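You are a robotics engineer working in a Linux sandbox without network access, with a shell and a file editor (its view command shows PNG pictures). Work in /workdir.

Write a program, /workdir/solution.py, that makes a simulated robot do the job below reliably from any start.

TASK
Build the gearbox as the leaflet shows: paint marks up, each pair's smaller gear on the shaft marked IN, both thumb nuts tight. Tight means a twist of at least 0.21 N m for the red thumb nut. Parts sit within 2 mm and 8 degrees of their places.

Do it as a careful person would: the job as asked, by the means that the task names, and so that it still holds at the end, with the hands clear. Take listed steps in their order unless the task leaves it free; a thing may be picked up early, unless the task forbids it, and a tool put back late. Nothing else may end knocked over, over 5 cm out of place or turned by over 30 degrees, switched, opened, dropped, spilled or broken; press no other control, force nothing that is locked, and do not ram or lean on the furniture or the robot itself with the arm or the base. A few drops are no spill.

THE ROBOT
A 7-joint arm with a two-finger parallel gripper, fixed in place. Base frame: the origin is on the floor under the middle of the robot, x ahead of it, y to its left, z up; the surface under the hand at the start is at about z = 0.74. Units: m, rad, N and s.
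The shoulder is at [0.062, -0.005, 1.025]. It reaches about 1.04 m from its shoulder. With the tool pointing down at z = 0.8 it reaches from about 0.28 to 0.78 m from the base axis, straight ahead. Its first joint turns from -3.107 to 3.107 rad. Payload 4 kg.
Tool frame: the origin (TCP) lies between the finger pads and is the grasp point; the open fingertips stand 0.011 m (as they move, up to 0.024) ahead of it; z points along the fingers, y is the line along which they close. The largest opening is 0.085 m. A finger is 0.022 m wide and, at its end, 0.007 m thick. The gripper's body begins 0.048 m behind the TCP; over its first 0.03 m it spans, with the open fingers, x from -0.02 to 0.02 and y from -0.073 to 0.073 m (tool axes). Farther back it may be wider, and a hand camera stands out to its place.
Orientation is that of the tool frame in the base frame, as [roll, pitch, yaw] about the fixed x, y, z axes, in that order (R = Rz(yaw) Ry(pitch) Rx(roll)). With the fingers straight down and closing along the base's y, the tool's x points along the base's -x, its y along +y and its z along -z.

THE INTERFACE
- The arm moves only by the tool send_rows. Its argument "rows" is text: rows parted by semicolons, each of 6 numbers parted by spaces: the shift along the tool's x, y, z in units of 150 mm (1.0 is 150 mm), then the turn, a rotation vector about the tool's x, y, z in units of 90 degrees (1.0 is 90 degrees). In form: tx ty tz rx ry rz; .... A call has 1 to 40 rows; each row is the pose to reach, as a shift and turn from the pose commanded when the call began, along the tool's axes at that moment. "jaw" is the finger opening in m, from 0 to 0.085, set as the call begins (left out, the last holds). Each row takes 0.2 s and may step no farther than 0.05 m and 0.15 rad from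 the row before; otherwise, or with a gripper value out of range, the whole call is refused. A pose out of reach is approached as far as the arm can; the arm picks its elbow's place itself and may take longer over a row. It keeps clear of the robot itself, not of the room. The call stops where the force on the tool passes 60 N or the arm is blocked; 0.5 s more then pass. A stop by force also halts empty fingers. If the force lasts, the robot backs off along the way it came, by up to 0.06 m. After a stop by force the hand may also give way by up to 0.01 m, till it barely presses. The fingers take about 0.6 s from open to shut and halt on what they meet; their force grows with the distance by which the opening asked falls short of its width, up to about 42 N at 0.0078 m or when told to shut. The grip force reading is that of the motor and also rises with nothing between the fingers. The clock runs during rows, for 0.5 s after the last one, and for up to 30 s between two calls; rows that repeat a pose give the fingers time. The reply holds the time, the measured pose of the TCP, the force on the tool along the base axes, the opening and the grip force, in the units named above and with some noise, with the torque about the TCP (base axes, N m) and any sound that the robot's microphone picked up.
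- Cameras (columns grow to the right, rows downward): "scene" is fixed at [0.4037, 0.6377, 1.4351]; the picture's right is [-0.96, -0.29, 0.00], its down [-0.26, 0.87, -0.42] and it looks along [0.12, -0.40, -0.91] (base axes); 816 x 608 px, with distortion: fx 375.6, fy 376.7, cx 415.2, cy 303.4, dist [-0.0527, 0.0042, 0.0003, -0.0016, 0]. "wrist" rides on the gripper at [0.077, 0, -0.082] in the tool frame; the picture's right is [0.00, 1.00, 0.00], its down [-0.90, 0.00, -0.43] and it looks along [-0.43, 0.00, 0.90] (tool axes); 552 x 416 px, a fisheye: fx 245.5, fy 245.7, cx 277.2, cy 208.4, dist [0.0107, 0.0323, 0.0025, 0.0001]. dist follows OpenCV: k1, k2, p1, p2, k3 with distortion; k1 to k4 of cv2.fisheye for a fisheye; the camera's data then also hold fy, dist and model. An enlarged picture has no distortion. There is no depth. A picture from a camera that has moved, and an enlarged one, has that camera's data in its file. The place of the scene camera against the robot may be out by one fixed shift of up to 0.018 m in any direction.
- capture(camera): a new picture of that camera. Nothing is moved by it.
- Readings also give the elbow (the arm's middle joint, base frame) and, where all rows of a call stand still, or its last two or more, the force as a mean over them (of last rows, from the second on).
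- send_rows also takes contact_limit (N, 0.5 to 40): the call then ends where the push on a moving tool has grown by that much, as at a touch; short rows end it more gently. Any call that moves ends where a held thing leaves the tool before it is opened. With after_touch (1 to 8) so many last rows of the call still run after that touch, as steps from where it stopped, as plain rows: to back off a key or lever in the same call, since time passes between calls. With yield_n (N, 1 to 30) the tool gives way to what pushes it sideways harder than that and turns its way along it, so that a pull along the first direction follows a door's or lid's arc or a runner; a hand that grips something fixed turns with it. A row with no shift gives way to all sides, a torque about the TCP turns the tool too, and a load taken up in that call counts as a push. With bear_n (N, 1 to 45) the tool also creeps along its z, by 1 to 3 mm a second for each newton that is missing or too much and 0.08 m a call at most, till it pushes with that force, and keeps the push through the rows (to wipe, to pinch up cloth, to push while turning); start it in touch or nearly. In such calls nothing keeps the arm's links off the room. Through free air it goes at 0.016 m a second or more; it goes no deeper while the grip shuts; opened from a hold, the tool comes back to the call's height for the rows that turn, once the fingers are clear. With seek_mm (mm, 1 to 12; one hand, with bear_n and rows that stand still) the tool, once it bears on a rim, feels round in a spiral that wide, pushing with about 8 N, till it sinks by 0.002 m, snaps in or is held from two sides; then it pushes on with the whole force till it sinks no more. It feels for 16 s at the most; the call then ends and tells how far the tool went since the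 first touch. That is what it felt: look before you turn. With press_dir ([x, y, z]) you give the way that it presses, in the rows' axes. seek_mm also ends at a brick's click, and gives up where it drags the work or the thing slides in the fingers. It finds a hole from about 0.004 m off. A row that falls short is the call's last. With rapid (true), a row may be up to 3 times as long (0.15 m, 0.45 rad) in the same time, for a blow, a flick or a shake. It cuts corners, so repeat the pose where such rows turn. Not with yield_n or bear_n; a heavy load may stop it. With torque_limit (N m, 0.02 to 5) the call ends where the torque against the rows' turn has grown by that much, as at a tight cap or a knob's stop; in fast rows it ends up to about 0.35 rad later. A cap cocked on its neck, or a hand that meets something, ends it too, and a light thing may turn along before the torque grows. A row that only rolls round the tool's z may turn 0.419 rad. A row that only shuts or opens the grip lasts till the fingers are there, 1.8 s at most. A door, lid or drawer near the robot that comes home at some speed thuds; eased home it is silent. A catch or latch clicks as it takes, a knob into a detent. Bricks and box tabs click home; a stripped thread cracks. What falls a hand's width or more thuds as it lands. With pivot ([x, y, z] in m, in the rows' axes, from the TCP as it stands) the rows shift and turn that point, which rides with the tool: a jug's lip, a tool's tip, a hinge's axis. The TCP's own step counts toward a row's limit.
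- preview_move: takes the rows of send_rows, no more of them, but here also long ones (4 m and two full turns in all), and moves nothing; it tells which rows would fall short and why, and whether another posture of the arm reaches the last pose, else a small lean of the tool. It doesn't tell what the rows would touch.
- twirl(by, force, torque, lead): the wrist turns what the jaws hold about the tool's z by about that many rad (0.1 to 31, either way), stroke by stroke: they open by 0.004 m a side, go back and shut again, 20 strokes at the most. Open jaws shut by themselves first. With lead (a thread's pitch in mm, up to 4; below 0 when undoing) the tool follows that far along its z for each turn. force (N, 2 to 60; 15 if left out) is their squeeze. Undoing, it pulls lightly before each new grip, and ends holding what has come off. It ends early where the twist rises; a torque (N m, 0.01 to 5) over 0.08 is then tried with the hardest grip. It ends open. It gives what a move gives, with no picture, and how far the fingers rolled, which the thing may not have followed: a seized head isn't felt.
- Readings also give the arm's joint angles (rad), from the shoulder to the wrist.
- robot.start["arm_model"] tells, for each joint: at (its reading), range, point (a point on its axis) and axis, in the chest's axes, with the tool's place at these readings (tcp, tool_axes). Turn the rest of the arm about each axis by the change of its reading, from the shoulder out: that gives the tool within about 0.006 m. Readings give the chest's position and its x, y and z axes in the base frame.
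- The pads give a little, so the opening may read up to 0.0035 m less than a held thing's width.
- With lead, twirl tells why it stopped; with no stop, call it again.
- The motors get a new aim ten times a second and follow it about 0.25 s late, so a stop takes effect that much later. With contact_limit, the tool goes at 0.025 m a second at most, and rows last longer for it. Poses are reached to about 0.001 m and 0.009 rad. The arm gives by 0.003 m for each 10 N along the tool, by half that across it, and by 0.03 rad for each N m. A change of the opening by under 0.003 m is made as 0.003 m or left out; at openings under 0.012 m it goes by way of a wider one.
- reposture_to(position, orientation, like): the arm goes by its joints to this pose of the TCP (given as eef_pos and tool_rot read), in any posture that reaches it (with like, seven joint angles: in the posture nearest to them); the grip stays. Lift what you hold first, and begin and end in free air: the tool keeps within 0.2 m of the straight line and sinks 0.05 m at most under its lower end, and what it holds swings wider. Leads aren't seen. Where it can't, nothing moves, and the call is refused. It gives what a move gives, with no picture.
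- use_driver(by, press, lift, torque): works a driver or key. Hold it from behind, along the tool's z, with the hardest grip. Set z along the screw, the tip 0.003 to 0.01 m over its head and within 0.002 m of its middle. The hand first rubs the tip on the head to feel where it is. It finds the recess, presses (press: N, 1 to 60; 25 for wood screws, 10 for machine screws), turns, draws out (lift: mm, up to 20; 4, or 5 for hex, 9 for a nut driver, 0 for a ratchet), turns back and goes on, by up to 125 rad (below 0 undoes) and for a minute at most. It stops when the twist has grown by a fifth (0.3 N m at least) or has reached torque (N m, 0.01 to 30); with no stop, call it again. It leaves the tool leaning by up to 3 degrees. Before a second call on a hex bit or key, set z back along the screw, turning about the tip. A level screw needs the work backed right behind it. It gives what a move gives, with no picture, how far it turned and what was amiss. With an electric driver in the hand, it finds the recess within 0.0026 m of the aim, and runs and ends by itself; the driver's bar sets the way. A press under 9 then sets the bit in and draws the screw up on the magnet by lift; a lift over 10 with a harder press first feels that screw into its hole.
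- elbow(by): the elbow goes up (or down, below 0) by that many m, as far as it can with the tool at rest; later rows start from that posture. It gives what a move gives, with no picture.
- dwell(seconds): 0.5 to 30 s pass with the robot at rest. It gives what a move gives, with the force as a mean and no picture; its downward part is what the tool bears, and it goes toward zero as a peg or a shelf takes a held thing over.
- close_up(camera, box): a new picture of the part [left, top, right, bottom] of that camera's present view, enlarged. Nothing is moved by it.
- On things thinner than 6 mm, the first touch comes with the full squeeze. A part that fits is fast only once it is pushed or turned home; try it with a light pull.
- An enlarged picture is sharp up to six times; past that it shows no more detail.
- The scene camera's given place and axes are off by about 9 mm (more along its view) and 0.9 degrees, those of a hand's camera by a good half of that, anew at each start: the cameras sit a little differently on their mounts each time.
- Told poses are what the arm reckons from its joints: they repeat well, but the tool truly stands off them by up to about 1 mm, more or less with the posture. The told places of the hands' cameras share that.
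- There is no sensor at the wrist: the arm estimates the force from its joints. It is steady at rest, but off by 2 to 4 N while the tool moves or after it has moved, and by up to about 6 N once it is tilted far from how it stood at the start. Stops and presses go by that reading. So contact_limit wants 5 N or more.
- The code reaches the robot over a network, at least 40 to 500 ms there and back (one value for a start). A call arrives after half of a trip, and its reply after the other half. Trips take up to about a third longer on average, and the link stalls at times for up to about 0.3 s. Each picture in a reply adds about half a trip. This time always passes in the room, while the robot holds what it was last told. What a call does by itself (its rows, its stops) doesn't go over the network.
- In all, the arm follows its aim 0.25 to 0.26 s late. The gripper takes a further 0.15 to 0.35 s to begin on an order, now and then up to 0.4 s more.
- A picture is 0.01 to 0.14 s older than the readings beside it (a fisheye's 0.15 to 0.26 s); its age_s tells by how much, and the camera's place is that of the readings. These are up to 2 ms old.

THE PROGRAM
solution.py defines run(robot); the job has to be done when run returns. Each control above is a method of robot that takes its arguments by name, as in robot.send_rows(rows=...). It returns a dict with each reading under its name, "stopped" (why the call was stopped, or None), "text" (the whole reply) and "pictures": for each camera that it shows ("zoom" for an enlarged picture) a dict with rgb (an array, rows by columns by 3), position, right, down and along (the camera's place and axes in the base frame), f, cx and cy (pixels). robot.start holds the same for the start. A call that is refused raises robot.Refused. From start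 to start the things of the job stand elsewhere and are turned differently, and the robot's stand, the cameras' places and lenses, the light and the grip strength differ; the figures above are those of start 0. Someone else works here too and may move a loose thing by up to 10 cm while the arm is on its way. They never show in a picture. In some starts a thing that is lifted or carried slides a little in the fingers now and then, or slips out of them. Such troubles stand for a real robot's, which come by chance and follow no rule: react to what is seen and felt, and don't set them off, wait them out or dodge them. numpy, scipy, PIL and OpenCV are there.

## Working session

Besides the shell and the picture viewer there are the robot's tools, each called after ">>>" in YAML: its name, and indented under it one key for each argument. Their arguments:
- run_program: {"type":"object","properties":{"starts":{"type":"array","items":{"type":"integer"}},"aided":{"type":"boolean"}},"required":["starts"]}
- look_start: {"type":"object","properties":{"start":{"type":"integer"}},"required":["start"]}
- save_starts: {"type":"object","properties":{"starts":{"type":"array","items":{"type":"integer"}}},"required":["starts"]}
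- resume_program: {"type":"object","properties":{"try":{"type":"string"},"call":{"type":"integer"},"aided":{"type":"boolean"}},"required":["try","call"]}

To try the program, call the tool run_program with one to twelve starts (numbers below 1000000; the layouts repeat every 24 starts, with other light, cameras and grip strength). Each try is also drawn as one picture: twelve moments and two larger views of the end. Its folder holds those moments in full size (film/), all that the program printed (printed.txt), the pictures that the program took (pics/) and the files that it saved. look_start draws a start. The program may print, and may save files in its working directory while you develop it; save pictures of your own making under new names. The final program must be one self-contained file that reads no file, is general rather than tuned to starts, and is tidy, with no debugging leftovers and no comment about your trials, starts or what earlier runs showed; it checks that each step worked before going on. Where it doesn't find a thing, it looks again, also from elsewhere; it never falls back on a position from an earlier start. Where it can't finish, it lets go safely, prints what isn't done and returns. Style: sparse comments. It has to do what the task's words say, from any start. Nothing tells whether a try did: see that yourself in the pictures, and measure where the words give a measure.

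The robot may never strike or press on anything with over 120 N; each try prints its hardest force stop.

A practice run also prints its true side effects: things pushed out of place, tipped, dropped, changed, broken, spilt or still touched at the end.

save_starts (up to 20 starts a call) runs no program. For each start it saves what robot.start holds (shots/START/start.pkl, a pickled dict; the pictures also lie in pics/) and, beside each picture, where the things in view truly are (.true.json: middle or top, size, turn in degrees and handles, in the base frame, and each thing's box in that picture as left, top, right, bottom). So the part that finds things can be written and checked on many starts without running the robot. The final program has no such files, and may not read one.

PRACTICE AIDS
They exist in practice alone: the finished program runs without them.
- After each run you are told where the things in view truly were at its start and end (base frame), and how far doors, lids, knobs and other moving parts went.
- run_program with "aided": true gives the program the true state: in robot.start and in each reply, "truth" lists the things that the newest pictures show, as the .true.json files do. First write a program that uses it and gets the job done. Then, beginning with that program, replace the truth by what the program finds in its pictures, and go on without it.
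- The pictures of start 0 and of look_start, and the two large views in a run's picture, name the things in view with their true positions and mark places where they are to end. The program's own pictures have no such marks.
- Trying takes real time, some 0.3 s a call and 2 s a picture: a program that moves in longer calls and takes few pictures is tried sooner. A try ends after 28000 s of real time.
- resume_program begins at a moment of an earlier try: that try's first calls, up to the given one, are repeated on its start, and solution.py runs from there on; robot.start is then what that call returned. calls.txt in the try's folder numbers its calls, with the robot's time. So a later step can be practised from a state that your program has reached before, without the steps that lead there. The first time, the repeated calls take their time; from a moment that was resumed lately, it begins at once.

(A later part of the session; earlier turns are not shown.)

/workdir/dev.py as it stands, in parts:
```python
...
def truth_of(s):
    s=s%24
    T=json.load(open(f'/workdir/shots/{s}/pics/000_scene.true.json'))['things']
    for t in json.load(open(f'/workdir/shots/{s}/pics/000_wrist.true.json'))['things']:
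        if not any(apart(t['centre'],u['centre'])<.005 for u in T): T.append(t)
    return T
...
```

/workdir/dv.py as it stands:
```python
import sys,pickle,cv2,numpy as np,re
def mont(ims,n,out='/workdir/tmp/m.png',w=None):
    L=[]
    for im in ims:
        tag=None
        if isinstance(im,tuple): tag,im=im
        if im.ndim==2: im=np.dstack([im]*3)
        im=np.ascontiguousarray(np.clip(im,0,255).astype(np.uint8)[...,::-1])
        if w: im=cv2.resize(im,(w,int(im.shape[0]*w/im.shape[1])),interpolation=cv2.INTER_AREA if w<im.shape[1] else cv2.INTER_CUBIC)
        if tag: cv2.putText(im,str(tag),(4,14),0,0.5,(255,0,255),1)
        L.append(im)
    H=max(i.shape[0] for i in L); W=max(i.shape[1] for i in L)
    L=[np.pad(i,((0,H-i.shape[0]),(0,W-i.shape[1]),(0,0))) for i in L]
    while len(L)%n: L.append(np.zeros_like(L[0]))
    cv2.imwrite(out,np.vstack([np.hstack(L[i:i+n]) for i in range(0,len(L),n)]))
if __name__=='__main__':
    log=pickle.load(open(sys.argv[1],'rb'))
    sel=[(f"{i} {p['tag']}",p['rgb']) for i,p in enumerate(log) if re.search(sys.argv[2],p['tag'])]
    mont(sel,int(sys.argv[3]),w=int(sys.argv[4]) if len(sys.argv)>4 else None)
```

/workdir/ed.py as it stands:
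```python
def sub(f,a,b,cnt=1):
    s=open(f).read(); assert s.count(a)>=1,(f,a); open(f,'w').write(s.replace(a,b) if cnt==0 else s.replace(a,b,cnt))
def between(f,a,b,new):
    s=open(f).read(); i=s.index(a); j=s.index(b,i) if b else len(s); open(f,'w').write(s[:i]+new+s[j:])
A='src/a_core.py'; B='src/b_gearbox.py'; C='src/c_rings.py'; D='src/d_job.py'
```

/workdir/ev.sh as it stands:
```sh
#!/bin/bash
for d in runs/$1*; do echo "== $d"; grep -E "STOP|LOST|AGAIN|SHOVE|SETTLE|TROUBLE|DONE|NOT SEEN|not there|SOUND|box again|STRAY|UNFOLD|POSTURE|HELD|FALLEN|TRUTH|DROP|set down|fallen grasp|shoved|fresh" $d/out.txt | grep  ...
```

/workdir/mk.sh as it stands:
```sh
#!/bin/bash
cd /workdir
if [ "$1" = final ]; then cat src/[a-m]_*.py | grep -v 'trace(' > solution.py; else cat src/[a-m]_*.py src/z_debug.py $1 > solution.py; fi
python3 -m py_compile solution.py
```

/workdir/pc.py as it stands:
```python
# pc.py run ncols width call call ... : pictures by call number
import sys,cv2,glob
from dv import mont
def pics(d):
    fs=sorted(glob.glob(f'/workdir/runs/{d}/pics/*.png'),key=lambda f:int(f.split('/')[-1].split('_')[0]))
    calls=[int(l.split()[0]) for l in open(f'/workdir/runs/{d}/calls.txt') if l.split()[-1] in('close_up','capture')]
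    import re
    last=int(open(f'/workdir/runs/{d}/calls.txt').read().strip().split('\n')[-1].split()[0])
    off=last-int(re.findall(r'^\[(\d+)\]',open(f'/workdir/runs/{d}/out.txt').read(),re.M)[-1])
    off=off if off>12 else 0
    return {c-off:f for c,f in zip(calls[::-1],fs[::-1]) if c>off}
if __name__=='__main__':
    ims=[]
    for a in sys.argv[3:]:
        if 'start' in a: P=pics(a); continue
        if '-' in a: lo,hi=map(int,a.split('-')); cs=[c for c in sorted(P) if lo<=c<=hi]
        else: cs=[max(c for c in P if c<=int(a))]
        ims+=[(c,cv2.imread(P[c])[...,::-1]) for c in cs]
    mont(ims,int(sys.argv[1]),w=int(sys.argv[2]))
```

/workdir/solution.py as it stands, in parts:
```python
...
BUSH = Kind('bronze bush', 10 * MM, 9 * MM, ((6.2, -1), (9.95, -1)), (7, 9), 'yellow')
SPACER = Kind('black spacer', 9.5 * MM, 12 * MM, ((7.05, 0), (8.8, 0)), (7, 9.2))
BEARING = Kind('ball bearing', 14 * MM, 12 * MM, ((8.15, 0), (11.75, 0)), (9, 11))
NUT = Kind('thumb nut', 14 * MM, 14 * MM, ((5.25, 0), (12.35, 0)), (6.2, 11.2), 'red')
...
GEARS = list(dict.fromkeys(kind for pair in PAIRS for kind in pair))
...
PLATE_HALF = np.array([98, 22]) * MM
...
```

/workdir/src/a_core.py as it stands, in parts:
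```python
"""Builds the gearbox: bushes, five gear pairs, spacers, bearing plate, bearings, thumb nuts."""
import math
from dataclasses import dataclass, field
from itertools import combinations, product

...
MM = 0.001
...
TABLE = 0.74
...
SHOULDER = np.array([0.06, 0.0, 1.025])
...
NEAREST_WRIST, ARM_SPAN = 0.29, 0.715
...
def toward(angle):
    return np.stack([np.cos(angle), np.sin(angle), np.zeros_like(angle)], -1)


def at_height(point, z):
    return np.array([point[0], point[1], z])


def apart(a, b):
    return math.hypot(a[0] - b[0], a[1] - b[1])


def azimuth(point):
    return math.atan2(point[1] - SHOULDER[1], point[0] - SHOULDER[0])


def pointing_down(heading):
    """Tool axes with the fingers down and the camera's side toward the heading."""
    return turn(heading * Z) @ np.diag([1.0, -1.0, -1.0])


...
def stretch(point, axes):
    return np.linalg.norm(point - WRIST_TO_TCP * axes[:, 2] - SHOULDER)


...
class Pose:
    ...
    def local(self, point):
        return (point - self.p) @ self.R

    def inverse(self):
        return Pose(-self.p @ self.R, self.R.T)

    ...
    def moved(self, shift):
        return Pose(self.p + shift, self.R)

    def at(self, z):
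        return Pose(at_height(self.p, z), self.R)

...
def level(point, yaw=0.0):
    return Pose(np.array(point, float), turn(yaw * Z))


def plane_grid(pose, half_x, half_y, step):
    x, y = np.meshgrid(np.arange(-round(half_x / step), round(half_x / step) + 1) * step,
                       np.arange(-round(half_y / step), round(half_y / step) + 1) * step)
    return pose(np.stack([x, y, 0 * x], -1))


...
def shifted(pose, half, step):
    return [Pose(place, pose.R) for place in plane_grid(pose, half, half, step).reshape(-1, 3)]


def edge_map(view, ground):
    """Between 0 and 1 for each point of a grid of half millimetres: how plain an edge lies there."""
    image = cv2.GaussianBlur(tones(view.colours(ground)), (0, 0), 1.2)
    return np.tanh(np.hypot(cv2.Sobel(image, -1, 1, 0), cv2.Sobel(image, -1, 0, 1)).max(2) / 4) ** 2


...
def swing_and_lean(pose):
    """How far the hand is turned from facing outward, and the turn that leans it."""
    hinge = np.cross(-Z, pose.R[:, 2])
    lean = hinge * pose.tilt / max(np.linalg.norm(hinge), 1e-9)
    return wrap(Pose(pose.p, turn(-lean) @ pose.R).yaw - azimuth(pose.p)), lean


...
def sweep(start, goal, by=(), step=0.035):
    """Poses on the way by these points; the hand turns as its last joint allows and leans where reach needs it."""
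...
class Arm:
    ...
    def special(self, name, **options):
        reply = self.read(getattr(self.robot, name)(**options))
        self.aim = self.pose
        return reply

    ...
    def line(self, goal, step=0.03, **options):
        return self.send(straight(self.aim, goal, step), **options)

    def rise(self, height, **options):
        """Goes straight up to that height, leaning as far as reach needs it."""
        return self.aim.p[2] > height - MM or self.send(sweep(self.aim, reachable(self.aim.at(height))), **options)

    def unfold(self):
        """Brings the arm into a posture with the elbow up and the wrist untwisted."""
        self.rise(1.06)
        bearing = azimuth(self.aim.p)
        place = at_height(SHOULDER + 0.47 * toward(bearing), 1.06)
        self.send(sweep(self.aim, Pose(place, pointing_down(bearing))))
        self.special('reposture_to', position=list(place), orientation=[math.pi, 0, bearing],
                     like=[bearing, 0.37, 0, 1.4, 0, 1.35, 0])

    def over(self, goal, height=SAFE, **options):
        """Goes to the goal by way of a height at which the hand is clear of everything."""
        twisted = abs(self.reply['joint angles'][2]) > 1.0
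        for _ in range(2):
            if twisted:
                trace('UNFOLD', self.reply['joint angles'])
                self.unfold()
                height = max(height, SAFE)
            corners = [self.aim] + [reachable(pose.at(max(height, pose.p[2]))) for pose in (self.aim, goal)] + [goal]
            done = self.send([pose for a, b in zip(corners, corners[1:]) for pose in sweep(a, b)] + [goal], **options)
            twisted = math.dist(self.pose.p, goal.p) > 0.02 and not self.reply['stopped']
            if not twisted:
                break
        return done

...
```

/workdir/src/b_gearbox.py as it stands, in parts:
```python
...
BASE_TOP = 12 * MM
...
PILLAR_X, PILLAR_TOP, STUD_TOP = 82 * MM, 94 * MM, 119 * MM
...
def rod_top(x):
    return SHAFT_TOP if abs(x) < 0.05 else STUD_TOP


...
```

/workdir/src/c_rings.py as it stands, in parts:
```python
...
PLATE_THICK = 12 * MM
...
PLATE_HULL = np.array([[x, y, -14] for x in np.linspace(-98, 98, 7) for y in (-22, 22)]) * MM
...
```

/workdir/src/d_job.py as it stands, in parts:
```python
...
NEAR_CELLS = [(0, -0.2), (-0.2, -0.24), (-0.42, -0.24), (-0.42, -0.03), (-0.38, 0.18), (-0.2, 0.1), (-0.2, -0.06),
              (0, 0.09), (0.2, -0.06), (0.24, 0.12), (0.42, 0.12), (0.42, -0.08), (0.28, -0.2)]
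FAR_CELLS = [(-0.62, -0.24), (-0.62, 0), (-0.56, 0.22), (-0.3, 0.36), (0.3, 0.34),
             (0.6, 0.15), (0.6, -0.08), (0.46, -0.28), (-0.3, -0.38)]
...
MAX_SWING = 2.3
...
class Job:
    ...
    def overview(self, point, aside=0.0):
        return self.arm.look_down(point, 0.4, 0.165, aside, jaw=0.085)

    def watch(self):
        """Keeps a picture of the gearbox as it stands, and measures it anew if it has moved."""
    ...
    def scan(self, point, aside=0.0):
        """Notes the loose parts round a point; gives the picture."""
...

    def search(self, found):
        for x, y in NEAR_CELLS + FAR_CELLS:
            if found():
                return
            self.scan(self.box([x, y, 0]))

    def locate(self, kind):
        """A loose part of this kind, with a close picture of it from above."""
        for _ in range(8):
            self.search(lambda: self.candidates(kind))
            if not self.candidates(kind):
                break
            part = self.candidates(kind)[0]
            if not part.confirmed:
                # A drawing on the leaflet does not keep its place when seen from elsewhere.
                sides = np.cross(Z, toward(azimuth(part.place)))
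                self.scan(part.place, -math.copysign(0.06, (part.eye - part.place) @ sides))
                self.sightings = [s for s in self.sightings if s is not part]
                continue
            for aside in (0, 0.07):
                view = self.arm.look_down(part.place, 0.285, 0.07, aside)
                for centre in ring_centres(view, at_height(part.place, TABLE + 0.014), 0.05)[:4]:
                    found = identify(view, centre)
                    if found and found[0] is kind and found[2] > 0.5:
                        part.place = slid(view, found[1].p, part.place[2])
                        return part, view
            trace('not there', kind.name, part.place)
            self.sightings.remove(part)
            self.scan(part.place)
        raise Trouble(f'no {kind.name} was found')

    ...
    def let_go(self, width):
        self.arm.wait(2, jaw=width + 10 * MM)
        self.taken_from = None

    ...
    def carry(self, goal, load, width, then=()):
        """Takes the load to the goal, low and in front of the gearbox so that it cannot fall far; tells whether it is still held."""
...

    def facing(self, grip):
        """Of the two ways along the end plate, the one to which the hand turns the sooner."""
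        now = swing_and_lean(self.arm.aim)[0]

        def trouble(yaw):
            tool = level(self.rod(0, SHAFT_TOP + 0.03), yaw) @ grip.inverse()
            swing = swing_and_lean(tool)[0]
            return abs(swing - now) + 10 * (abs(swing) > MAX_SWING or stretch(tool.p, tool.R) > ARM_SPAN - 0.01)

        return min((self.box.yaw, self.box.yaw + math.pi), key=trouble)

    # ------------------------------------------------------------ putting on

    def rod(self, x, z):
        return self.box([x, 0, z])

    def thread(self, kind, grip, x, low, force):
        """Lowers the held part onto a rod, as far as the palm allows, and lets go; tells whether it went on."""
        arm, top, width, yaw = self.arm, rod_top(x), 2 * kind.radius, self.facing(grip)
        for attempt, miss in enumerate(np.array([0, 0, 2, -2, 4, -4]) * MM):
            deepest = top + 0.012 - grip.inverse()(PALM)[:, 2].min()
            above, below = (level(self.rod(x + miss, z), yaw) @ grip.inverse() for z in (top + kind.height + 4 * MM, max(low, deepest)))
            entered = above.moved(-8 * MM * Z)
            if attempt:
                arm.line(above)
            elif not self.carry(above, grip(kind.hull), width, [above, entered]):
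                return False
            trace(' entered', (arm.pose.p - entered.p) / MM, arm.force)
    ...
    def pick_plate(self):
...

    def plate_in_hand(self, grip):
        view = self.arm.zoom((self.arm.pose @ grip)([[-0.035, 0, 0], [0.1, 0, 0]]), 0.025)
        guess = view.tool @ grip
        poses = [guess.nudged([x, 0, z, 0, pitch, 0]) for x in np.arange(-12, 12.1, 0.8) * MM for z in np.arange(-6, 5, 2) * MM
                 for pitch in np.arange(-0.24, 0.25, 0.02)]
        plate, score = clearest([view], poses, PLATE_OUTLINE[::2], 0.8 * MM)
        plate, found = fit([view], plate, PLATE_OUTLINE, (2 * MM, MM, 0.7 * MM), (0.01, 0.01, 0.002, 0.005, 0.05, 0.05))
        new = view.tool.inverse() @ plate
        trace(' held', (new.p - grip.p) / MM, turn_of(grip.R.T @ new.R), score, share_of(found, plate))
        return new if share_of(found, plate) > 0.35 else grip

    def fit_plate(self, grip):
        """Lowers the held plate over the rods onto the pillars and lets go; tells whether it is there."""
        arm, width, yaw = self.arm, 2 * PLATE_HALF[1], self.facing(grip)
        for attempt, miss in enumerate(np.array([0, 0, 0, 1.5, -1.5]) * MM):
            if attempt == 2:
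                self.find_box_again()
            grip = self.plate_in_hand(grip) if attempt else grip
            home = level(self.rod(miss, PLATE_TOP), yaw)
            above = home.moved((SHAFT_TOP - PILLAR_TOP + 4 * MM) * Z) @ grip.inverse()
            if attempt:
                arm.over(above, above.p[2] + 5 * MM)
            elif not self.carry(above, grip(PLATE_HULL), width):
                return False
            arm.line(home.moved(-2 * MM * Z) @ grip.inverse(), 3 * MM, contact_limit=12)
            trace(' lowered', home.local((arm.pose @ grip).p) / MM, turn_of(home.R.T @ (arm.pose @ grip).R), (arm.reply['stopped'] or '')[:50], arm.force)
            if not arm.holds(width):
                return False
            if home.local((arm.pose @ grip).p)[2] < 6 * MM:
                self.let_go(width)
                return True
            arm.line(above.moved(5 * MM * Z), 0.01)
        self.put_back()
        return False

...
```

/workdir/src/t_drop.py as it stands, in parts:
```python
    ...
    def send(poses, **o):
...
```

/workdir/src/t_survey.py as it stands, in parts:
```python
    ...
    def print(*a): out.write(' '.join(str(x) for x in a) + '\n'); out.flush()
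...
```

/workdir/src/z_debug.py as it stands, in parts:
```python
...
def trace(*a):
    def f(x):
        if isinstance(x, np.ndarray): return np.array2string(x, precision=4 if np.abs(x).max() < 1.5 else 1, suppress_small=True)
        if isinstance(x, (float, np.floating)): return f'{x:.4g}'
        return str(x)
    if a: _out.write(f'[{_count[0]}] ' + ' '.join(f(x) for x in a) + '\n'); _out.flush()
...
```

View /workdir/tmp/m.png

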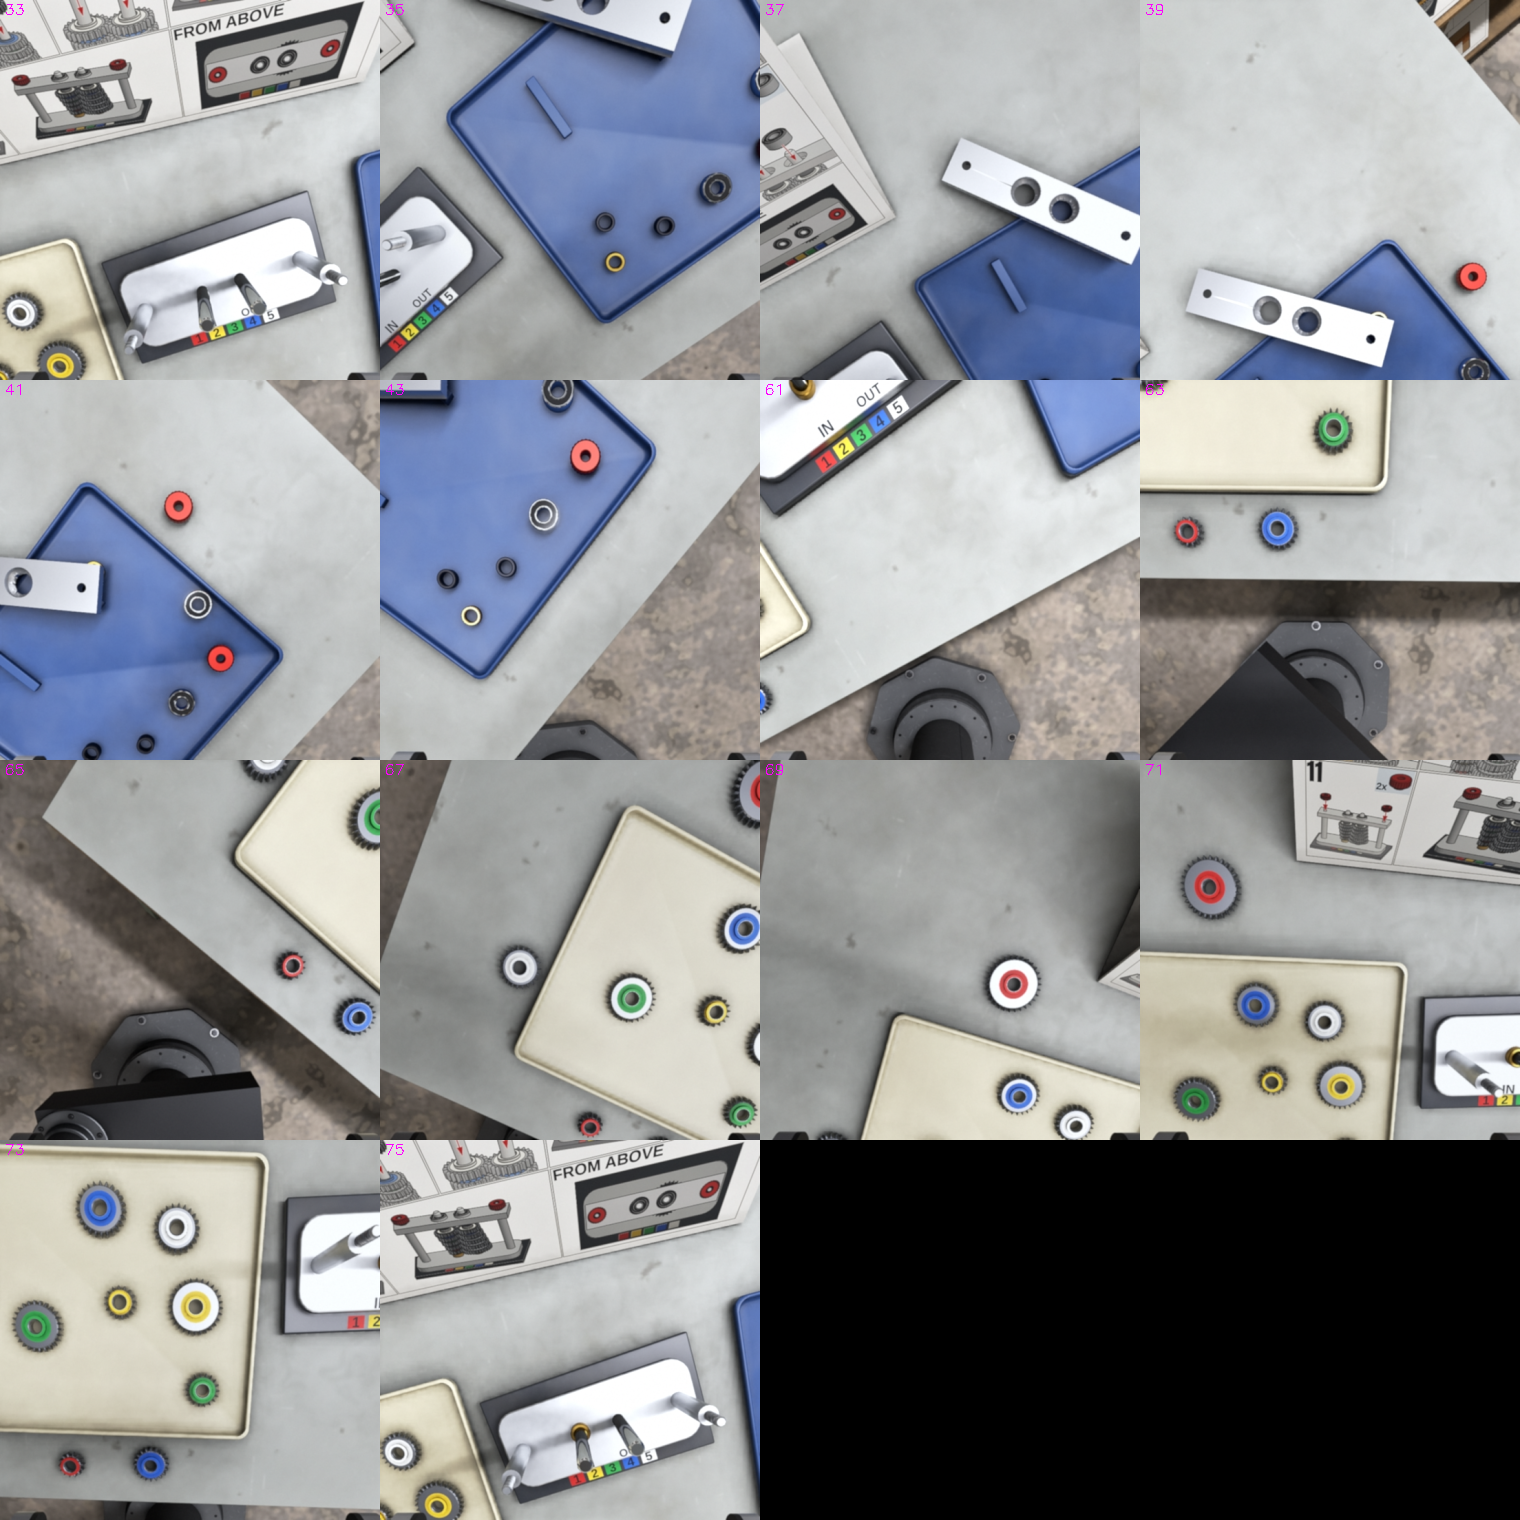

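```bash
cd /workdir && cat > src/t_x.py <<'EOF'
def _run(robot):
    arm = Arm(robot)
    trace(arm.reply['joint angles'], arm.reply['elbow'], arm.pose.p, arm.reply['time'])
    for by in (0.3, 0.3):
        try:
            arm.special('elbow', by=by)
            trace(arm.reply['joint angles'], arm.reply['elbow'], arm.pose.p, arm.reply['time'], arm.reply['text'][:300])
        except robot.Refused as e: trace('refused', e)
EOF
./mk.sh src/t_x.py
```

```text
(no output)
```

>>> resume_program:
  try: "031_start14"
  call: 87

```text
start 14: the program ran to its end; ended at 170 s after 4 calls; force stops 0; side effects: none; picture: runs/032_start14/film.png
truly, at the start (base frame, m): gearbox end plate middle [0.578, 0.264, 0.806], turned -41.0 degrees; bronze bush middle [0.633, 0.032, 0.748], turned -45.0 degrees; small red marked gear middle [0.201, 0.341, 0.746], turned -119.0 degrees; large red marked gear middle [0.451, 0.598, 0.746], turned 92.0 degrees; small yellow marked gear middle [0.36, 0.421, 0.75], turned -107.0 degrees; large yellow marked gear middle [0.41, 0.368, 0.75], turned -45.0 degrees; small green marked gear middle [0.361, 0.304, 0.75], turned -45.0 degrees; large green marked gear middle [0.284, 0.461, 0.75], turned 48.0 degrees; small blue marked gear middle [0.265, 0.282, 0.746], turned 172.0 degrees; large blue marked gear middle [0.404, 0.489, 0.75], turned -45.0 degrees; white marked gear middle [0.189, 0.526, 0.746], turned -38.0 degrees; white marked gear middle [0.444, 0.43, 0.75], turned -24.0 degrees; black spacer middle [0.675, -0.01, 0.75], turned -45.0 degrees; black spacer middle [0.671, 0.049, 0.75], turned 28.0 degrees; bearing plate middle [0.855, 0.108, 0.76], turned -100.0 degrees; small ball bearing middle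 [0.718, -0.053, 0.75], turned -45.0 degrees
truly, at the end (base frame, m): gearbox end plate middle [0.578, 0.264, 0.806], turned -41.0 degrees; bronze bush middle [0.563, 0.277, 0.768], turned -67.0 degrees; small red marked gear middle [0.201, 0.341, 0.746], turned -119.0 degrees; large red marked gear middle [0.451, 0.598, 0.746], turned 92.0 degrees; small yellow marked gear middle [0.36, 0.421, 0.75], turned -107.0 degrees; large yellow marked gear middle [0.41, 0.368, 0.75], turned -45.0 degrees; small green marked gear middle [0.361, 0.304, 0.75], turned -45.0 degrees; large green marked gear middle [0.284, 0.461, 0.75], turned 48.0 degrees; small blue marked gear middle [0.265, 0.282, 0.746], turned 172.0 degrees; large blue marked gear middle [0.404, 0.489, 0.75], turned -45.0 degrees; white marked gear middle [0.189, 0.526, 0.746], turned -38.0 degrees; white marked gear middle [0.444, 0.43, 0.75], turned -24.0 degrees; black spacer middle [0.675, -0.01, 0.75], turned -45.0 degrees; black spacer middle [0.671, 0.049, 0.75], turned 28.0 degrees; bearing plate middle [0.855, 0.108, 0.76], turned -100.0 degrees; small ball bearing middle [0.718, -0.053, 0.75], turned -45.0 degrees
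```

```bash
cd /workdir && cat runs/032_start14/out.txt; python3 - <<'EOF'
from dev import *
from collections import Counter
for s in range(24):
    T=truth_of(s); c=Counter(t['name'] for t in T)
    n=sum(v for k,v in c.items() if 'gear' in k and 'plate' not in k)
    P=[t for t in T if t['name']=='bearing plate']
    print(s,'gears',n,'bush',c['bronze bush'],'spacer',c['black spacer'],'plate',len(P), P and (P[0]['centre'],P[0].get('tilt')))
EOF
```

```text
[2] [0.979, 0.37, -1.117, 1.655, 0.419, 1.145, -0.389] [0.1491, 0.117, 1.4191] [-0.0375  0.4296  1.0441] 165.7
[3] [1.286, 0.241, -0.632, 1.66, 0.182, 1.091, -0.166] [0.093, 0.091, 1.434] [-0.037   0.4298  1.0445] 168.3 time: 168.3
eef_pos: [-0.037, 0.4298, 1.0445]
tool_rot: [-3.142, -0.201, 1.793]
contact_force: [-1.8, 0.3, 0.2]
moment: [-0.22, -0.5, -0.04]
opening: 0.0853
finger_force: 0.2
joint angles: [1.286, 0.241, -0.632, 1.66, 0.182, 1.091, -0.166]
elbow: [0.093, 0.091, 1.434]
out of reach, approached as far
[4] [1.286, 0.241, -0.634, 1.66, 0.182, 1.091, -0.166] [0.094, 0.091, 1.4339] [-0.037   0.4298  1.0443] 169.4 time: 169.4
eef_pos: [-0.037, 0.4298, 1.0443]
tool_rot: [-3.142, -0.201, 1.793]
contact_force: [-1.7, 0.4, 0.3]
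moment: [-0.24, -0.48, -0.03]
opening: 0.0853
finger_force: 0.0
joint angles: [1.286, 0.241, -0.634, 1.66, 0.182, 1.091, -0.166]
elbow: [0.094, 0.091, 1.4339]
out of reach, approached as f
[4] END
0 gears 10 bush 2 spacer 2 plate 1 ([0.776, 0.13, 0.758], 0)
1 gears 10 bush 2 spacer 2 plate 1 ([0.855, 0.128, 0.758], 7)
2 gears 10 bush 2 spacer 2 plate 1 ([0.749, 0.169, 0.755], 21)
3 gears 10 bush 2 spacer 2 plate 1 ([0.771, 0.184, 0.758], 0)
4 gears 10 bush 2 spacer 2 plate 1 ([0.841, 0.113, 0.758], 0)
5 gears 10 bush 2 spacer 2 plate 1 ([0.806, 0.149, 0.758], 0)
6 gears 10 bush 2 spacer 2 plate 1 ([0.752, 0.215, 0.76], 8)
7 gears 10 bush 2 spacer 2 plate 1 ([0.73, 0.151, 0.76], 6)
8 gears 10 bush 2 spacer 2 plate 1 ([0.773, 0.177, 0.76], 6)
9 gears 10 bush 2 spacer 2 plate 1 ([0.841, 0.042, 0.758], 0)
10 gears 10 bush 2 spacer 2 plate 1 ([0.7, 0.184, 0.758], 0)
11 gears 10 bush 2 spacer 2 plate 1 ([0.803, 0.183, 0.758], 7)
12 gears 10 bush 2 spacer 2 plate 1 ([0.893, 0.153, 0.759], 5)
13 gears 10 bush 2 spacer 2 plate 1 ([0.771, 0.113, 0.758], 0)
14 gears 10 bush 1 spacer 2 plate 1 ([0.855, 0.108, 0.76], 9)
15 gears 10 bush 2 spacer 2 plate 1 ([0.857, 0.216, 0.76], 4)
16 gears 10 bush 2 spacer 2 plate 1 ([0.771, 0.184, 0.758], 0)
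17 gears 10 bush 2 spacer 2 plate 1 ([0.838, 0.231, 0.757], 6)
18 gears 10 bush 2 spacer 2 plate 1 ([0.836, 0.159, 0.759], 2)
19 gears 10 bush 2 spacer 2 plate 1 ([0.7, 0.113, 0.758], 0)
20 gears 10 bush 2 spacer 2 plate 1 ([0.806, 0.149, 0.758], 0)
21 gears 10 bush 2 spacer 2 plate 1 ([0.806, 0.078, 0.758], 0)
22 gears 10 bush 2 spacer 2 plate 1 ([0.861, 0.065, 0.759], 1)
23 gears 10 bush 2 spacer 2 plate 1 ([0.899, 0.1, 0.757], 6)
```

```bash
cd /workdir && python3 - <<'EOF'
from dev import *
K={k.name:k for k in GEARS+[BUSH,SPACER,BEARING,NUT]}
for s in range(24):
    T=truth_of(s); P=[t for t in T if t['name']=='bearing plate'][0]; B=[t for t in T if 'end plate' in t['name']][0]
    pl=level(P['centre'],math.radians(P['turn_deg'] if 'turn_deg' in P else P['turn'])); bx=level(B['centre'],math.radians(B.get('turn_deg',B.get('turn'))))
    parts=[(t,K[t['name'].replace(' marked','').replace('small ball','ball').replace('red thumb','thumb')]) for t in T if 'plate' not in t['name']]
    out=[]
    for t,k in parts:
        q=np.abs(pl.local(np.array(t['centre']))[:2])-PLATE_HALF; d=np.linalg.norm(np.maximum(q,0))+min(q.max(),0)-k.radius
        if d<0.012: out.append(f'{k.name}~plate {d/MM:.0f}')
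        q=np.abs(bx.local(np.array(t['centre']))[:2])-[.11,.06]; d=np.linalg.norm(np.maximum(q,0))-k.radius
        if d<0.02: out.append(f'{k.name}~box {d/MM:.0f}')
        if t.get('tilt',0)>2: out.append(f'{k.name} tilt {t["tilt"]}')
        L=bx.local(np.array(t['centre']))
        if abs(L[0])<.13 and L[1]<0: out.append(f'{k.name} front {(L[:2]/MM).round()}')
    for (a,ka),(b,kb) in combinations(parts,2):
        d=apart(a['centre'],b['centre'])-ka.radius-kb.radius
        if d<0.008: out.append(f'{ka.name}~{kb.name} {d/MM:.0f}')
    print(s,round(max(apart(t['centre'],SHOULDER) for t in T),2),round(min(apart(t['centre'],SHOULDER) for t in T),2),'; '.join(out))
EOF
```

```text
Traceback (most recent call last):
  File "<stdin>", line 5, in <module>
KeyError: 'turn'
```

```bash
cd /workdir && python3 - <<'EOF'
from dev import *
print(truth_of(14)[0])
K={k.name:k for k in GEARS+[BUSH,SPACER,BEARING,NUT]}
key=[k for k in truth_of(14)[0] if 'yaw' in k or 'turn' in k][0]
for s in range(24):
    T=truth_of(s); P=[t for t in T if t['name']=='bearing plate'][0]; B=[t for t in T if 'end plate' in t['name']][0]
    pl=level(P['centre'],math.radians(P[key])); bx=level(B['centre'],math.radians(B[key]))
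    parts=[(t,K[t['name'].replace(' marked','').replace('small ball','ball').replace('red thumb','thumb')]) for t in T if 'plate' not in t['name']]
    out=[]
    for t,k in parts:
        q=np.abs(pl.local(np.array(t['centre']))[:2])-PLATE_HALF; d=np.linalg.norm(np.maximum(q,0))+min(q.max(),0)-k.radius
        if d<0.012: out.append(f'{k.name}~plate {d/MM:.0f}')
        q=np.abs(bx.local(np.array(t['centre']))[:2])-[.11,.06]; d=np.linalg.norm(np.maximum(q,0))-k.radius
        if d<0.02: out.append(f'{k.name}~box {d/MM:.0f}')
        if t.get('tilt',0)>2: out.append(f'{k.name} tilt {t["tilt"]}')
        L=bx.local(np.array(t['centre']))
        if abs(L[0])<.13 and L[1]<0: out.append(f'{k.name} front {(L[:2]/MM).round()}')
    for (a,ka),(b,kb) in combinations(parts,2):
        d=apart(a['centre'],b['centre'])-ka.radius-kb.radius
        if d<0.008: out.append(f'{ka.name}~{kb.name} {d/MM:.0f}')
    print(s,round(max(apart(t['centre'],SHOULDER) for t in T),2),round(min(apart(t['centre'],SHOULDER) for t in T),2),'; '.join(out))
EOF
```

```text
{'name': 'gearbox end plate', 'centre': [0.578, 0.264, 0.806], 'size': [0.22, 0.12, 0.132], 'yaw': -41.0, 'tilt': 0, 'foot_top_z': [0.74, 0.872], 'box': [343, 203, 449, 335]}
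0 0.73 0.37 
1 0.81 0.36 
2 0.71 0.38 
3 0.79 0.47 
4 0.79 0.4 
5 0.85 0.42 
6 0.82 0.4 
7 0.69 0.35 
8 0.73 0.37 
9 0.9 0.35 
10 0.76 0.44 
11 0.77 0.43 
12 0.85 0.45 
13 0.72 0.36 
14 0.8 0.35 
15 0.84 0.47 
16 0.77 0.49 
17 0.81 0.44 
18 0.79 0.46 
19 0.69 0.33 
20 0.76 0.43 
21 0.75 0.4 
22 0.8 0.35 
23 0.84 0.35 
```

```bash
cd /workdir && cat > p.py <<'EOF'
from ed import *
sub(A,"import math\n","import math\nfrom contextlib import suppress\n")
between(A,"        self.rise(1.06)\n","    def over(","""        self.rise(1.06)
        bearing = azimuth(self.aim.p)
        place = at_height(SHOULDER + 0.47 * toward(bearing), 1.06)
        for higher in (0, 0.07):
            self.send(sweep(self.aim, Pose(place + higher * Z, pointing_down(bearing))))
            with suppress(self.robot.Refused):
                if higher:
                    self.special('elbow', by=0.3)
                self.special('reposture_to', position=list(place), orientation=[math.pi, 0, bearing],
                             like=[bearing, 0.37, 0, 1.4, 0, 1.35, 0])
                return

""")
between(D,"    def search(self, found):","    def locate(self, kind):","""    def search(self, found):
        for x, y in NEAR_CELLS + FAR_CELLS:
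            if (x, y) == FAR_CELLS[0] and not found() and self.plate[0] and self.built < PILLAR_TOP:
                self.lay_plate_aside()
            if found():
                return
            self.scan(self.box([x, y, 0]))

""")
sub(D,"    def plate_in_hand(self, grip):",'''    def lay_plate_aside(self):
        """Takes the bearing plate to a free place before the gearbox, as it may cover a part."""
        arm, place, point = self.arm, self.plate[0].p, self.box([0, -0.14, PLATE_THICK - BASE_TOP])
        if apart(place, point) < 0.06:
            return
        view = self.overview(point)
        spot = min((level(pose.p, self.box.yaw + more) for pose in shifted(level(point, self.box.yaw), 0.03, 0.01) for more in (-0.2, 0, 0.2)),
                   key=lambda spot: edge_map(view, plane_grid(spot.at(TABLE), 0.11, 0.04, MM / 2)).mean() + 0.1 * self.box.local(spot.p)[1])
        grip = self.pick_plate() or self.pick_plate() or self.pick_plate()
        if grip:
            tool = level(spot.p, self.facing(grip, spot)) @ grip.inverse()
            if self.carry(tool.moved(0.03 * Z), grip(PLATE_HULL), 2 * PLATE_HALF[1]):
                arm.line(tool.moved(-3 * MM * Z), 3 * MM, contact_limit=8)
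            trace('PLATE ASIDE', self.box.local(spot.p) / MM, (arm.pose.p - tool.p) / MM, arm.opening)
            self.let_go(2 * PLATE_HALF[1])
            self.scan(arm.pose.p)
        self.surveyed = [(point, self.scan(point) if apart(point, place) < 0.3 or apart(point, spot.p) < 0.3 else view)
                         for point, view in self.surveyed]
        self.watch()

    def plate_in_hand(self, grip):''')
between(D,"    def facing(self, grip):","    # ------------------------------------------------------------ putting on",'''    def facing(self, grip, goal):
        """Of the two ways along the goal's x, the one to which the hand turns the sooner."""
        now = swing_and_lean(self.arm.aim)[0]

        def trouble(yaw):
            tool = level(goal.p, yaw) @ grip.inverse()
            swing = swing_and_lean(tool)[0]
            return abs(swing - now) + 10 * (abs(swing) > MAX_SWING or stretch(tool.p, tool.R) > ARM_SPAN - 0.01)

        return min((goal.yaw, goal.yaw + math.pi), key=trouble)

''')
sub(D,"arm, top, width, yaw = self.arm, rod_top(x), 2 * kind.radius, self.facing(grip)\n","arm, top, width = self.arm, rod_top(x), 2 * kind.radius\n        yaw = self.facing(grip, self.box.moved(0.15 * Z))\n")
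sub(D,"arm, width, yaw = self.arm, 2 * PLATE_HALF[1], self.facing(grip)\n","arm, width, yaw = self.arm, 2 * PLATE_HALF[1], self.facing(grip, self.box.moved(0.15 * Z))\n")
EOF
python3 p.py; grep -n "self.plate = (None, 0.0)" src/d_job.py; sed -i 's/SHOVE|SETTLE/SHOVE|SETTLE|ASIDE/' ev.sh; ./mk.sh
```

```text
34:        self.plate = (None, 0.0)
618:        self.plate = (None, 0.0)
```

>>> run_program:
  starts: [14,15,16,17]

```text
start 14: the program ran to its end; ended at 321 s after 161 calls; force stops 0; side effects: none; picture: runs/033_start14/film.png
truly, at the start (base frame, m): gearbox end plate middle [0.578, 0.264, 0.806], turned -41.0 degrees; bronze bush middle [0.633, 0.032, 0.748], turned -45.0 degrees; small red marked gear middle [0.201, 0.341, 0.746], turned -119.0 degrees; large red marked gear middle [0.451, 0.598, 0.746], turned 92.0 degrees; small yellow marked gear middle [0.36, 0.421, 0.75], turned -107.0 degrees; large yellow marked gear middle [0.41, 0.368, 0.75], turned -45.0 degrees; small green marked gear middle [0.361, 0.304, 0.75], turned -45.0 degrees; large green marked gear middle [0.284, 0.461, 0.75], turned 48.0 degrees; small blue marked gear middle [0.265, 0.282, 0.746], turned 172.0 degrees; large blue marked gear middle [0.404, 0.489, 0.75], turned -45.0 degrees; white marked gear middle [0.189, 0.526, 0.746], turned -38.0 degrees; white marked gear middle [0.444, 0.43, 0.75], turned -24.0 degrees; black spacer middle [0.675, -0.01, 0.75], turned -45.0 degrees; black spacer middle [0.671, 0.049, 0.75], turned 28.0 degrees; bearing plate middle [0.855, 0.108, 0.76], turned -100.0 degrees; small ball bearing middle [0.718, -0.053, 0.75], turned -45.0 degrees
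truly, at the end (base frame, m): gearbox end plate middle [0.578, 0.264, 0.806], turned -41.0 degrees; bronze bush middle [0.563, 0.277, 0.768], turned -62.0 degrees; bronze bush middle [0.858, 0.021, 0.748], turned -87.0 degrees; small red marked gear middle [0.201, 0.341, 0.746], turned -119.0 degrees; large red marked gear middle [0.451, 0.598, 0.746], turned 92.0 degrees; small yellow marked gear middle [0.36, 0.421, 0.75], turned -107.0 degrees; large yellow marked gear middle [0.41, 0.368, 0.75], turned -45.0 degrees; small green marked gear middle [0.361, 0.304, 0.75], turned -45.0 degrees; large green marked gear middle [0.284, 0.461, 0.75], turned 48.0 degrees; small blue marked gear middle [0.265, 0.282, 0.746], turned 172.0 degrees; large blue marked gear middle [0.404, 0.489, 0.75], turned -45.0 degrees; white marked gear middle [0.189, 0.526, 0.746], turned -38.0 degrees; white marked gear middle [0.444, 0.43, 0.75], turned -24.0 degrees; black spacer middle [0.675, -0.01, 0.75], turned -45.0 degrees; black spacer middle [0.671, 0.049, 0.75], turned 28.0 degrees; bearing plate middle [0.863, 0.109, 0.759], turned -96.0 degrees
Not done: no bronze bush was found

start 15: the program ran to its end; ended at 1278 s after 461 calls; force stops 0; side effects: none; picture: runs/033_start15/film.png
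truly, at the start (base frame, m): gearbox end plate middle [0.621, 0.367, 0.806], turned -52.0 degrees; bronze bush middle [0.667, 0.115, 0.748], turned -41.0 degrees; bronze bush middle [0.734, 0.196, 0.748], turned -25.0 degrees; small red marked gear middle [0.285, 0.588, 0.75], turned -141.0 degrees; large red marked gear middle [0.376, 0.659, 0.75], turned -45.0 degrees; small yellow marked gear middle [0.256, 0.424, 0.746], turned 18.0 degrees; large yellow marked gear middle [0.445, 0.474, 0.75], turned -45.0 degrees; small green marked gear middle [0.396, 0.41, 0.75], turned -45.0 degrees; large green marked gear middle [0.187, 0.592, 0.746], turned 31.0 degrees; small blue marked gear middle [0.203, 0.503, 0.746], turned 142.0 degrees; large blue marked gear middle [0.423, 0.603, 0.75], turned 134.0 degrees; white marked gear middle [0.3, 0.485, 0.75], turned 42.0 degrees; white marked gear middle [0.532, 0.535, 0.75], turned -142.0 degrees; black spacer middle [0.712, 0.075, 0.75], turned -41.0 degrees; black spacer middle [0.888, 0.117, 0.75], turned 45.0 degrees; bearing plate middle [0.857, 0.216, 0.76], turned -37.0 degrees
truly, at the end (base frame, m): gearbox end plate middle [0.621, 0.367, 0.806], turned -52.0 degrees; large red marked gear middle [0.633, 0.351, 0.779], turned 0.0 degrees; large yellow marked gear middle [0.633, 0.351, 0.791], turned -52.0 degrees; large green marked gear middle [0.633, 0.351, 0.803], turned 75.0 degrees; large blue marked gear middle [0.633, 0.351, 0.815], turned 129.0 degrees; bearing plate middle [0.62, 0.367, 0.852], turned -52.0 degrees; small ball bearing middle [0.609, 0.382, 0.857], turned -52.0 degrees; small ball bearing middle [0.633, 0.351, 0.857], turned -94.0 degrees; red thumb nut middle [0.671, 0.302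, 0.865], turned -101.0 degrees; red thumb nut middle [0.57, 0.431, 0.865], turned 15.0 degrees; blue gearbox tray middle [0.787, 0.115, 0.747], turned -41.0 degrees; gearbox leaflet middle [0.729, 0.616, 0.873], turned -45.0 degrees

start 16: the program ran to its end; ended at 793 s after 393 calls; force stops 0; side effects: none; picture: runs/033_start16/film.png
truly, at the start (base frame, m): gearbox end plate middle [0.563, 0.375, 0.806], turned -56.0 degrees; bronze bush middle [0.598, 0.138, 0.748], turned -45.0 degrees; bronze bush middle [0.668, 0.216, 0.748], turned 49.0 degrees; small red marked gear middle [0.3, 0.468, 0.75], turned -24.0 degrees; large red marked gear middle [0.305, 0.659, 0.75], turned -45.0 degrees; small yellow marked gear middle [0.142, 0.62, 0.746], turned -69.0 degrees; large yellow marked gear middle [0.375, 0.474, 0.75], turned -45.0 degrees; small green marked gear middle [0.325, 0.41, 0.75], turned -45.0 degrees; large green marked gear middle [0.247, 0.601, 0.75], turned -45.0 degrees; small blue marked gear middle [0.238, 0.527, 0.75], turned -133.0 degrees; large blue marked gear middle [0.361, 0.714, 0.746], turned 33.0 degrees; white marked gear middle [0.091, 0.528, 0.746], turned 75.0 degrees; white marked gear middle [0.413, 0.535, 0.75], turned -160.0 degrees; black spacer middle [0.64, 0.095, 0.75], turned -45.0 degrees; black spacer middle [0.704, 0.126, 0.75], turned 39.0 degrees; bearing plate middle [0.771, 0.184, 0.758], turned -45.0 degrees
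truly, at the end (base frame, m): gearbox end plate middle [0.563, 0.375, 0.806], turned -56.0 degrees; bronze bush middle [0.551, 0.391, 0.768], turned 51.0 degrees; small red marked gear middle [0.552, 0.392, 0.779], turned -9.0 degrees; large red marked gear middle [0.573, 0.359, 0.779], turned -11.0 degrees; small yellow marked gear middle [0.551, 0.392, 0.791], turned -74.0 degrees; large yellow marked gear middle [0.573, 0.359, 0.791], turned -26.0 degrees; small green marked gear middle [0.551, 0.392, 0.803], turned -22.0 degrees; large green marked gear middle [0.574, 0.359, 0.803], turned -29.0 degrees; small blue marked gear middle [0.552, 0.392, 0.815], turned -125.0 degrees; large blue marked gear middle [0.574, 0.359, 0.815], turned -82.0 degrees; white marked gear middle [0.574, 0.359, 0.827], turned -44.0 degrees; white marked gear middle [0.551, 0.392, 0.827], turned -158.0 degrees; black spacer middle [0.64, 0.095, 0.75], turned -45.0 degrees; black spacer middle [0.552, 0.392, 0.839], turned -1.0 degrees; bearing plate middle [0.439, 0.255, 0.746], turned -56.0 degrees; small ball bearing middle [0.682, 0.053, 0.75], turned -45.0 degrees
Not done: no black spacer was found

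start 17: the program ran to its end; ended at 1064 s after 374 calls; force stops 0; side effects: none; picture: runs/033_start17/film.png
truly, at the start (base frame, m): gearbox end plate middle [0.556, 0.37, 0.806], turned -43.0 degrees; bronze bush middle [0.598, 0.138, 0.748], turned -45.0 degrees; bronze bush middle [0.81, 0.006, 0.744], turned -150.0 degrees; small red marked gear middle [0.177, 0.52, 0.75], turned 4.0 degrees; large red marked gear middle [0.334, 0.648, 0.75], turned 117.0 degrees; small yellow marked gear middle [0.201, 0.421, 0.746], turned -95.0 degrees; large yellow marked gear middle [0.375, 0.474, 0.75], turned -45.0 degrees; small green marked gear middle [0.325, 0.41, 0.75], turned -45.0 degrees; large green marked gear middle [0.262, 0.593, 0.75], turned -42.0 degrees; small blue marked gear middle [0.105, 0.58, 0.746], turned -148.0 degrees; large blue marked gear middle [0.419, 0.699, 0.746], turned -37.0 degrees; white marked gear middle [0.311, 0.537, 0.75], turned -45.0 degrees; white marked gear middle [0.457, 0.512, 0.75], turned 126.0 degrees; black spacer middle [0.64, 0.096, 0.75], turned -45.0 degrees; black spacer middle [0.78, 0.108, 0.75], turned 46.0 degrees; bearing plate middle [0.838, 0.231, 0.757], turned -122.0 degrees
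truly, at the end (base frame, m): gearbox end plate middle [0.556, 0.37, 0.806], turned -43.0 degrees; large red marked gear middle [0.571, 0.357, 0.779], turned 11.0 degrees; large yellow marked gear middle [0.571, 0.356, 0.791], turned -48.0 degrees; large green marked gear middle [0.57, 0.357, 0.803], turned -35.0 degrees; large blue marked gear middle [0.571, 0.357, 0.815], turned -151.0 degrees; bearing plate middle [0.556, 0.37, 0.852], turned -43.0 degrees; small ball bearing middle [0.571, 0.357, 0.857], turned -54.0 degrees; small ball bearing middle [0.542, 0.384, 0.857], turned 106.0 degrees; red thumb nut middle [0.496, 0.426, 0.865], turned -78.0 degrees; red thumb nut middle [0.616, 0.314, 0.865], turned 85.0 degrees; gearbox leaflet middle [0.725, 0.561, 0.873], turned -46.0 degrees; blue gearbox tray middle [0.718, 0.131, 0.747], turned -45.0 degrees
```

```bash
cd /workdir; sed -n '/^\[59\]/,$p' runs/033_start14/out.txt | cut -c1-170 | head -50; echo; grep -nE "spacer|ASIDE|TROUBLE" runs/033_start16/out.txt | cut -c1-150
```

```text
[59]  watch [-0.1099 -0.1041  0.    ] -0.0004349 0.8253
[91] plate [0.8537 0.1084 0.7662] [-0.0701 -0.1305 -0.0046] -100.2 0.8133 0.8393
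[91] plate grasp 2.119 0 0.4 -0.3
[93]  refit [0.8542 0.1088 0.7653] 0.7908
[95]  down [-0.6801 -0.1843 -0.6827] None [-0.2 -1.5  1.4]
[96]  shut 0.0351 1.3 [-0.7 -1.2  3.7]
[101] plate [0.8582 0.1085 0.7656] [ 0.0689  0.1256 -0.0043] 80.96 0.8284 0.8699
[101] plate grasp 2.944 -0.02 0.15 -0.35
[103]  refit [0.8589 0.109  0.765 ] 0.75
[105]  down [-0.1628 -0.0039 -0.4239] None [ 0.5  0.  -0.4]
[106]  shut 0.0343 0.3 [ 1.   0.1 -0.1]
[111] plate [0.8616 0.1092 0.7649] [ 0.0787  0.1165 -0.0046] 83.77 0.8067 0.8827
[111] plate grasp 3.219 0.02 0.15 -0.4
[113]  refit [0.8623 0.1094 0.7644] 0.7245
[115]  down [ 0.3 -0.7  3.5] None [-1.8 -0.2  3.9]
[135]  watch [ 0.2776 -0.4405  0.    ] -0.001277 0.8253
[137] UNFOLD [0.983, 0.379, -1.121, 1.648, 0.429, 1.154, -0.393]
[158] TROUBLE no bronze bush was found
[159] END

16:[43] seen black spacer [0.7058 0.1254 0.754 ] 0.8274 False
18:[43] seen black spacer [0.5981 0.1369 0.754 ] 0.9704 False
135:[298] grasp black spacer [0.7044 0.1253 0.754 ] 0.1857 -25 0 0.028
142:[308]  seat black spacer [-0.5636  0.0482 -0.5   ] 0.6705 [23.7 25.7 30.6]
150:[351] PLATE ASIDE [  30. -170.    0.] [ 0.6709 -0.4927  0.1676] 0.0441
152:[392] TROUBLE no black spacer was found
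```

```bash
cd /workdir && ./ev.sh 033_start15 | grep -vE "fresh [0-9]" | cut -c1-160;  ./ev.sh 033_start17 | grep -vE "fresh [0-9]" | cut -c1-160
```

```text
== runs/033_start15
[139] STOP send_rows stopped in row 4: the held thing left the tool
[140] LOST small green gear [0.4701 0.4007 0.8365] [-119.9  -98.    83.5] 0.026
[141] UNFOLD [0.326, 0.949, -1.056, 1.169, 0.791, 1.429, 0.869]
[146]  fresh [0.3416]
[152] FALLEN small green gear [0.4077 0.4097 0.758 ] 0.5439 [ 0.4073  0.4066  0.7515  0.0357 -0.0196  0.9992] [-163.2 -143.8   -1.6]
[174] STOP send_rows stopped in row 6: the held thing left the tool
[175] LOST large green gear [0.3336 0.4836 0.7916] [-269.3 -154.4   38.6] 0.0405
[178]  fresh [0.2092]
[184] FALLEN large green gear [0.2464 0.5363 0.758 ] 0.5968 [ 0.2459  0.5503  0.7515 -0.0166 -0.0001  0.9999] [-375.9 -182.4   -1.6]
[200] UNFOLD [0.435, 0.431, -1.045, 1.564, 0.424, 1.173, -0.241]
[239] STOP send_rows stopped in row 11: the held thing left the tool
[240] LOST white gear [0.5248 0.3327 0.8632] [-32.6 -96.9 110.2] 0.0332
[243]  fresh [0.2902]
[249] FALLEN white gear [0.5245 0.3434 0.758 ] 0.5672 [0.5234 0.3423 0.7474 0.0019 0.021  0.9998] [-41.1 -92.   -5.6]
[299]  box again [-0.0933 -0.0214  0.    ] 0.0003014 0.6985 0.716
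[311] UNFOLD [1.084, 1.211, 1.086, 0.815, -0.511, 1.374, -1.354]
[330] STOP send_rows stopped in row 2: the held thing left the tool
[333] LOST plate [0.6137 0.3753 0.8833] 0.0344
[460] DONE
== runs/033_start17
[373] DONE
```

```bash
cd /workdir && grep seen runs/033_start16/out.txt | cut -c1-100 | tail -9; python3 pc.py 4 380 033_start16 35 41 43 298 033_start14 89 91 93 99 101 103 111 113
```

```text
[43] seen small blue gear [0.2383 0.5266 0.754 ] 0.8382 True
[43] seen white gear [0.4143 0.5341 0.754 ] 0.7057 True
[43] seen bronze bush [0.6673 0.2161 0.751 ] 0.9661 False
[43] seen thumb nut [0.916  0.0141 0.756 ] 0.9744 False
[43] seen ball bearing [ 0.8233 -0.0161  0.754 ] 0.9093 True
[43] seen black spacer [0.7058 0.1254 0.754 ] 0.8274 False
[43] seen thumb nut [0.7268 0.0088 0.756 ] 0.9852 False
[43] seen black spacer [0.5981 0.1369 0.754 ] 0.9704 False
[43] seen ball bearing [0.6841 0.0524 0.754 ] 0.8616 True
```

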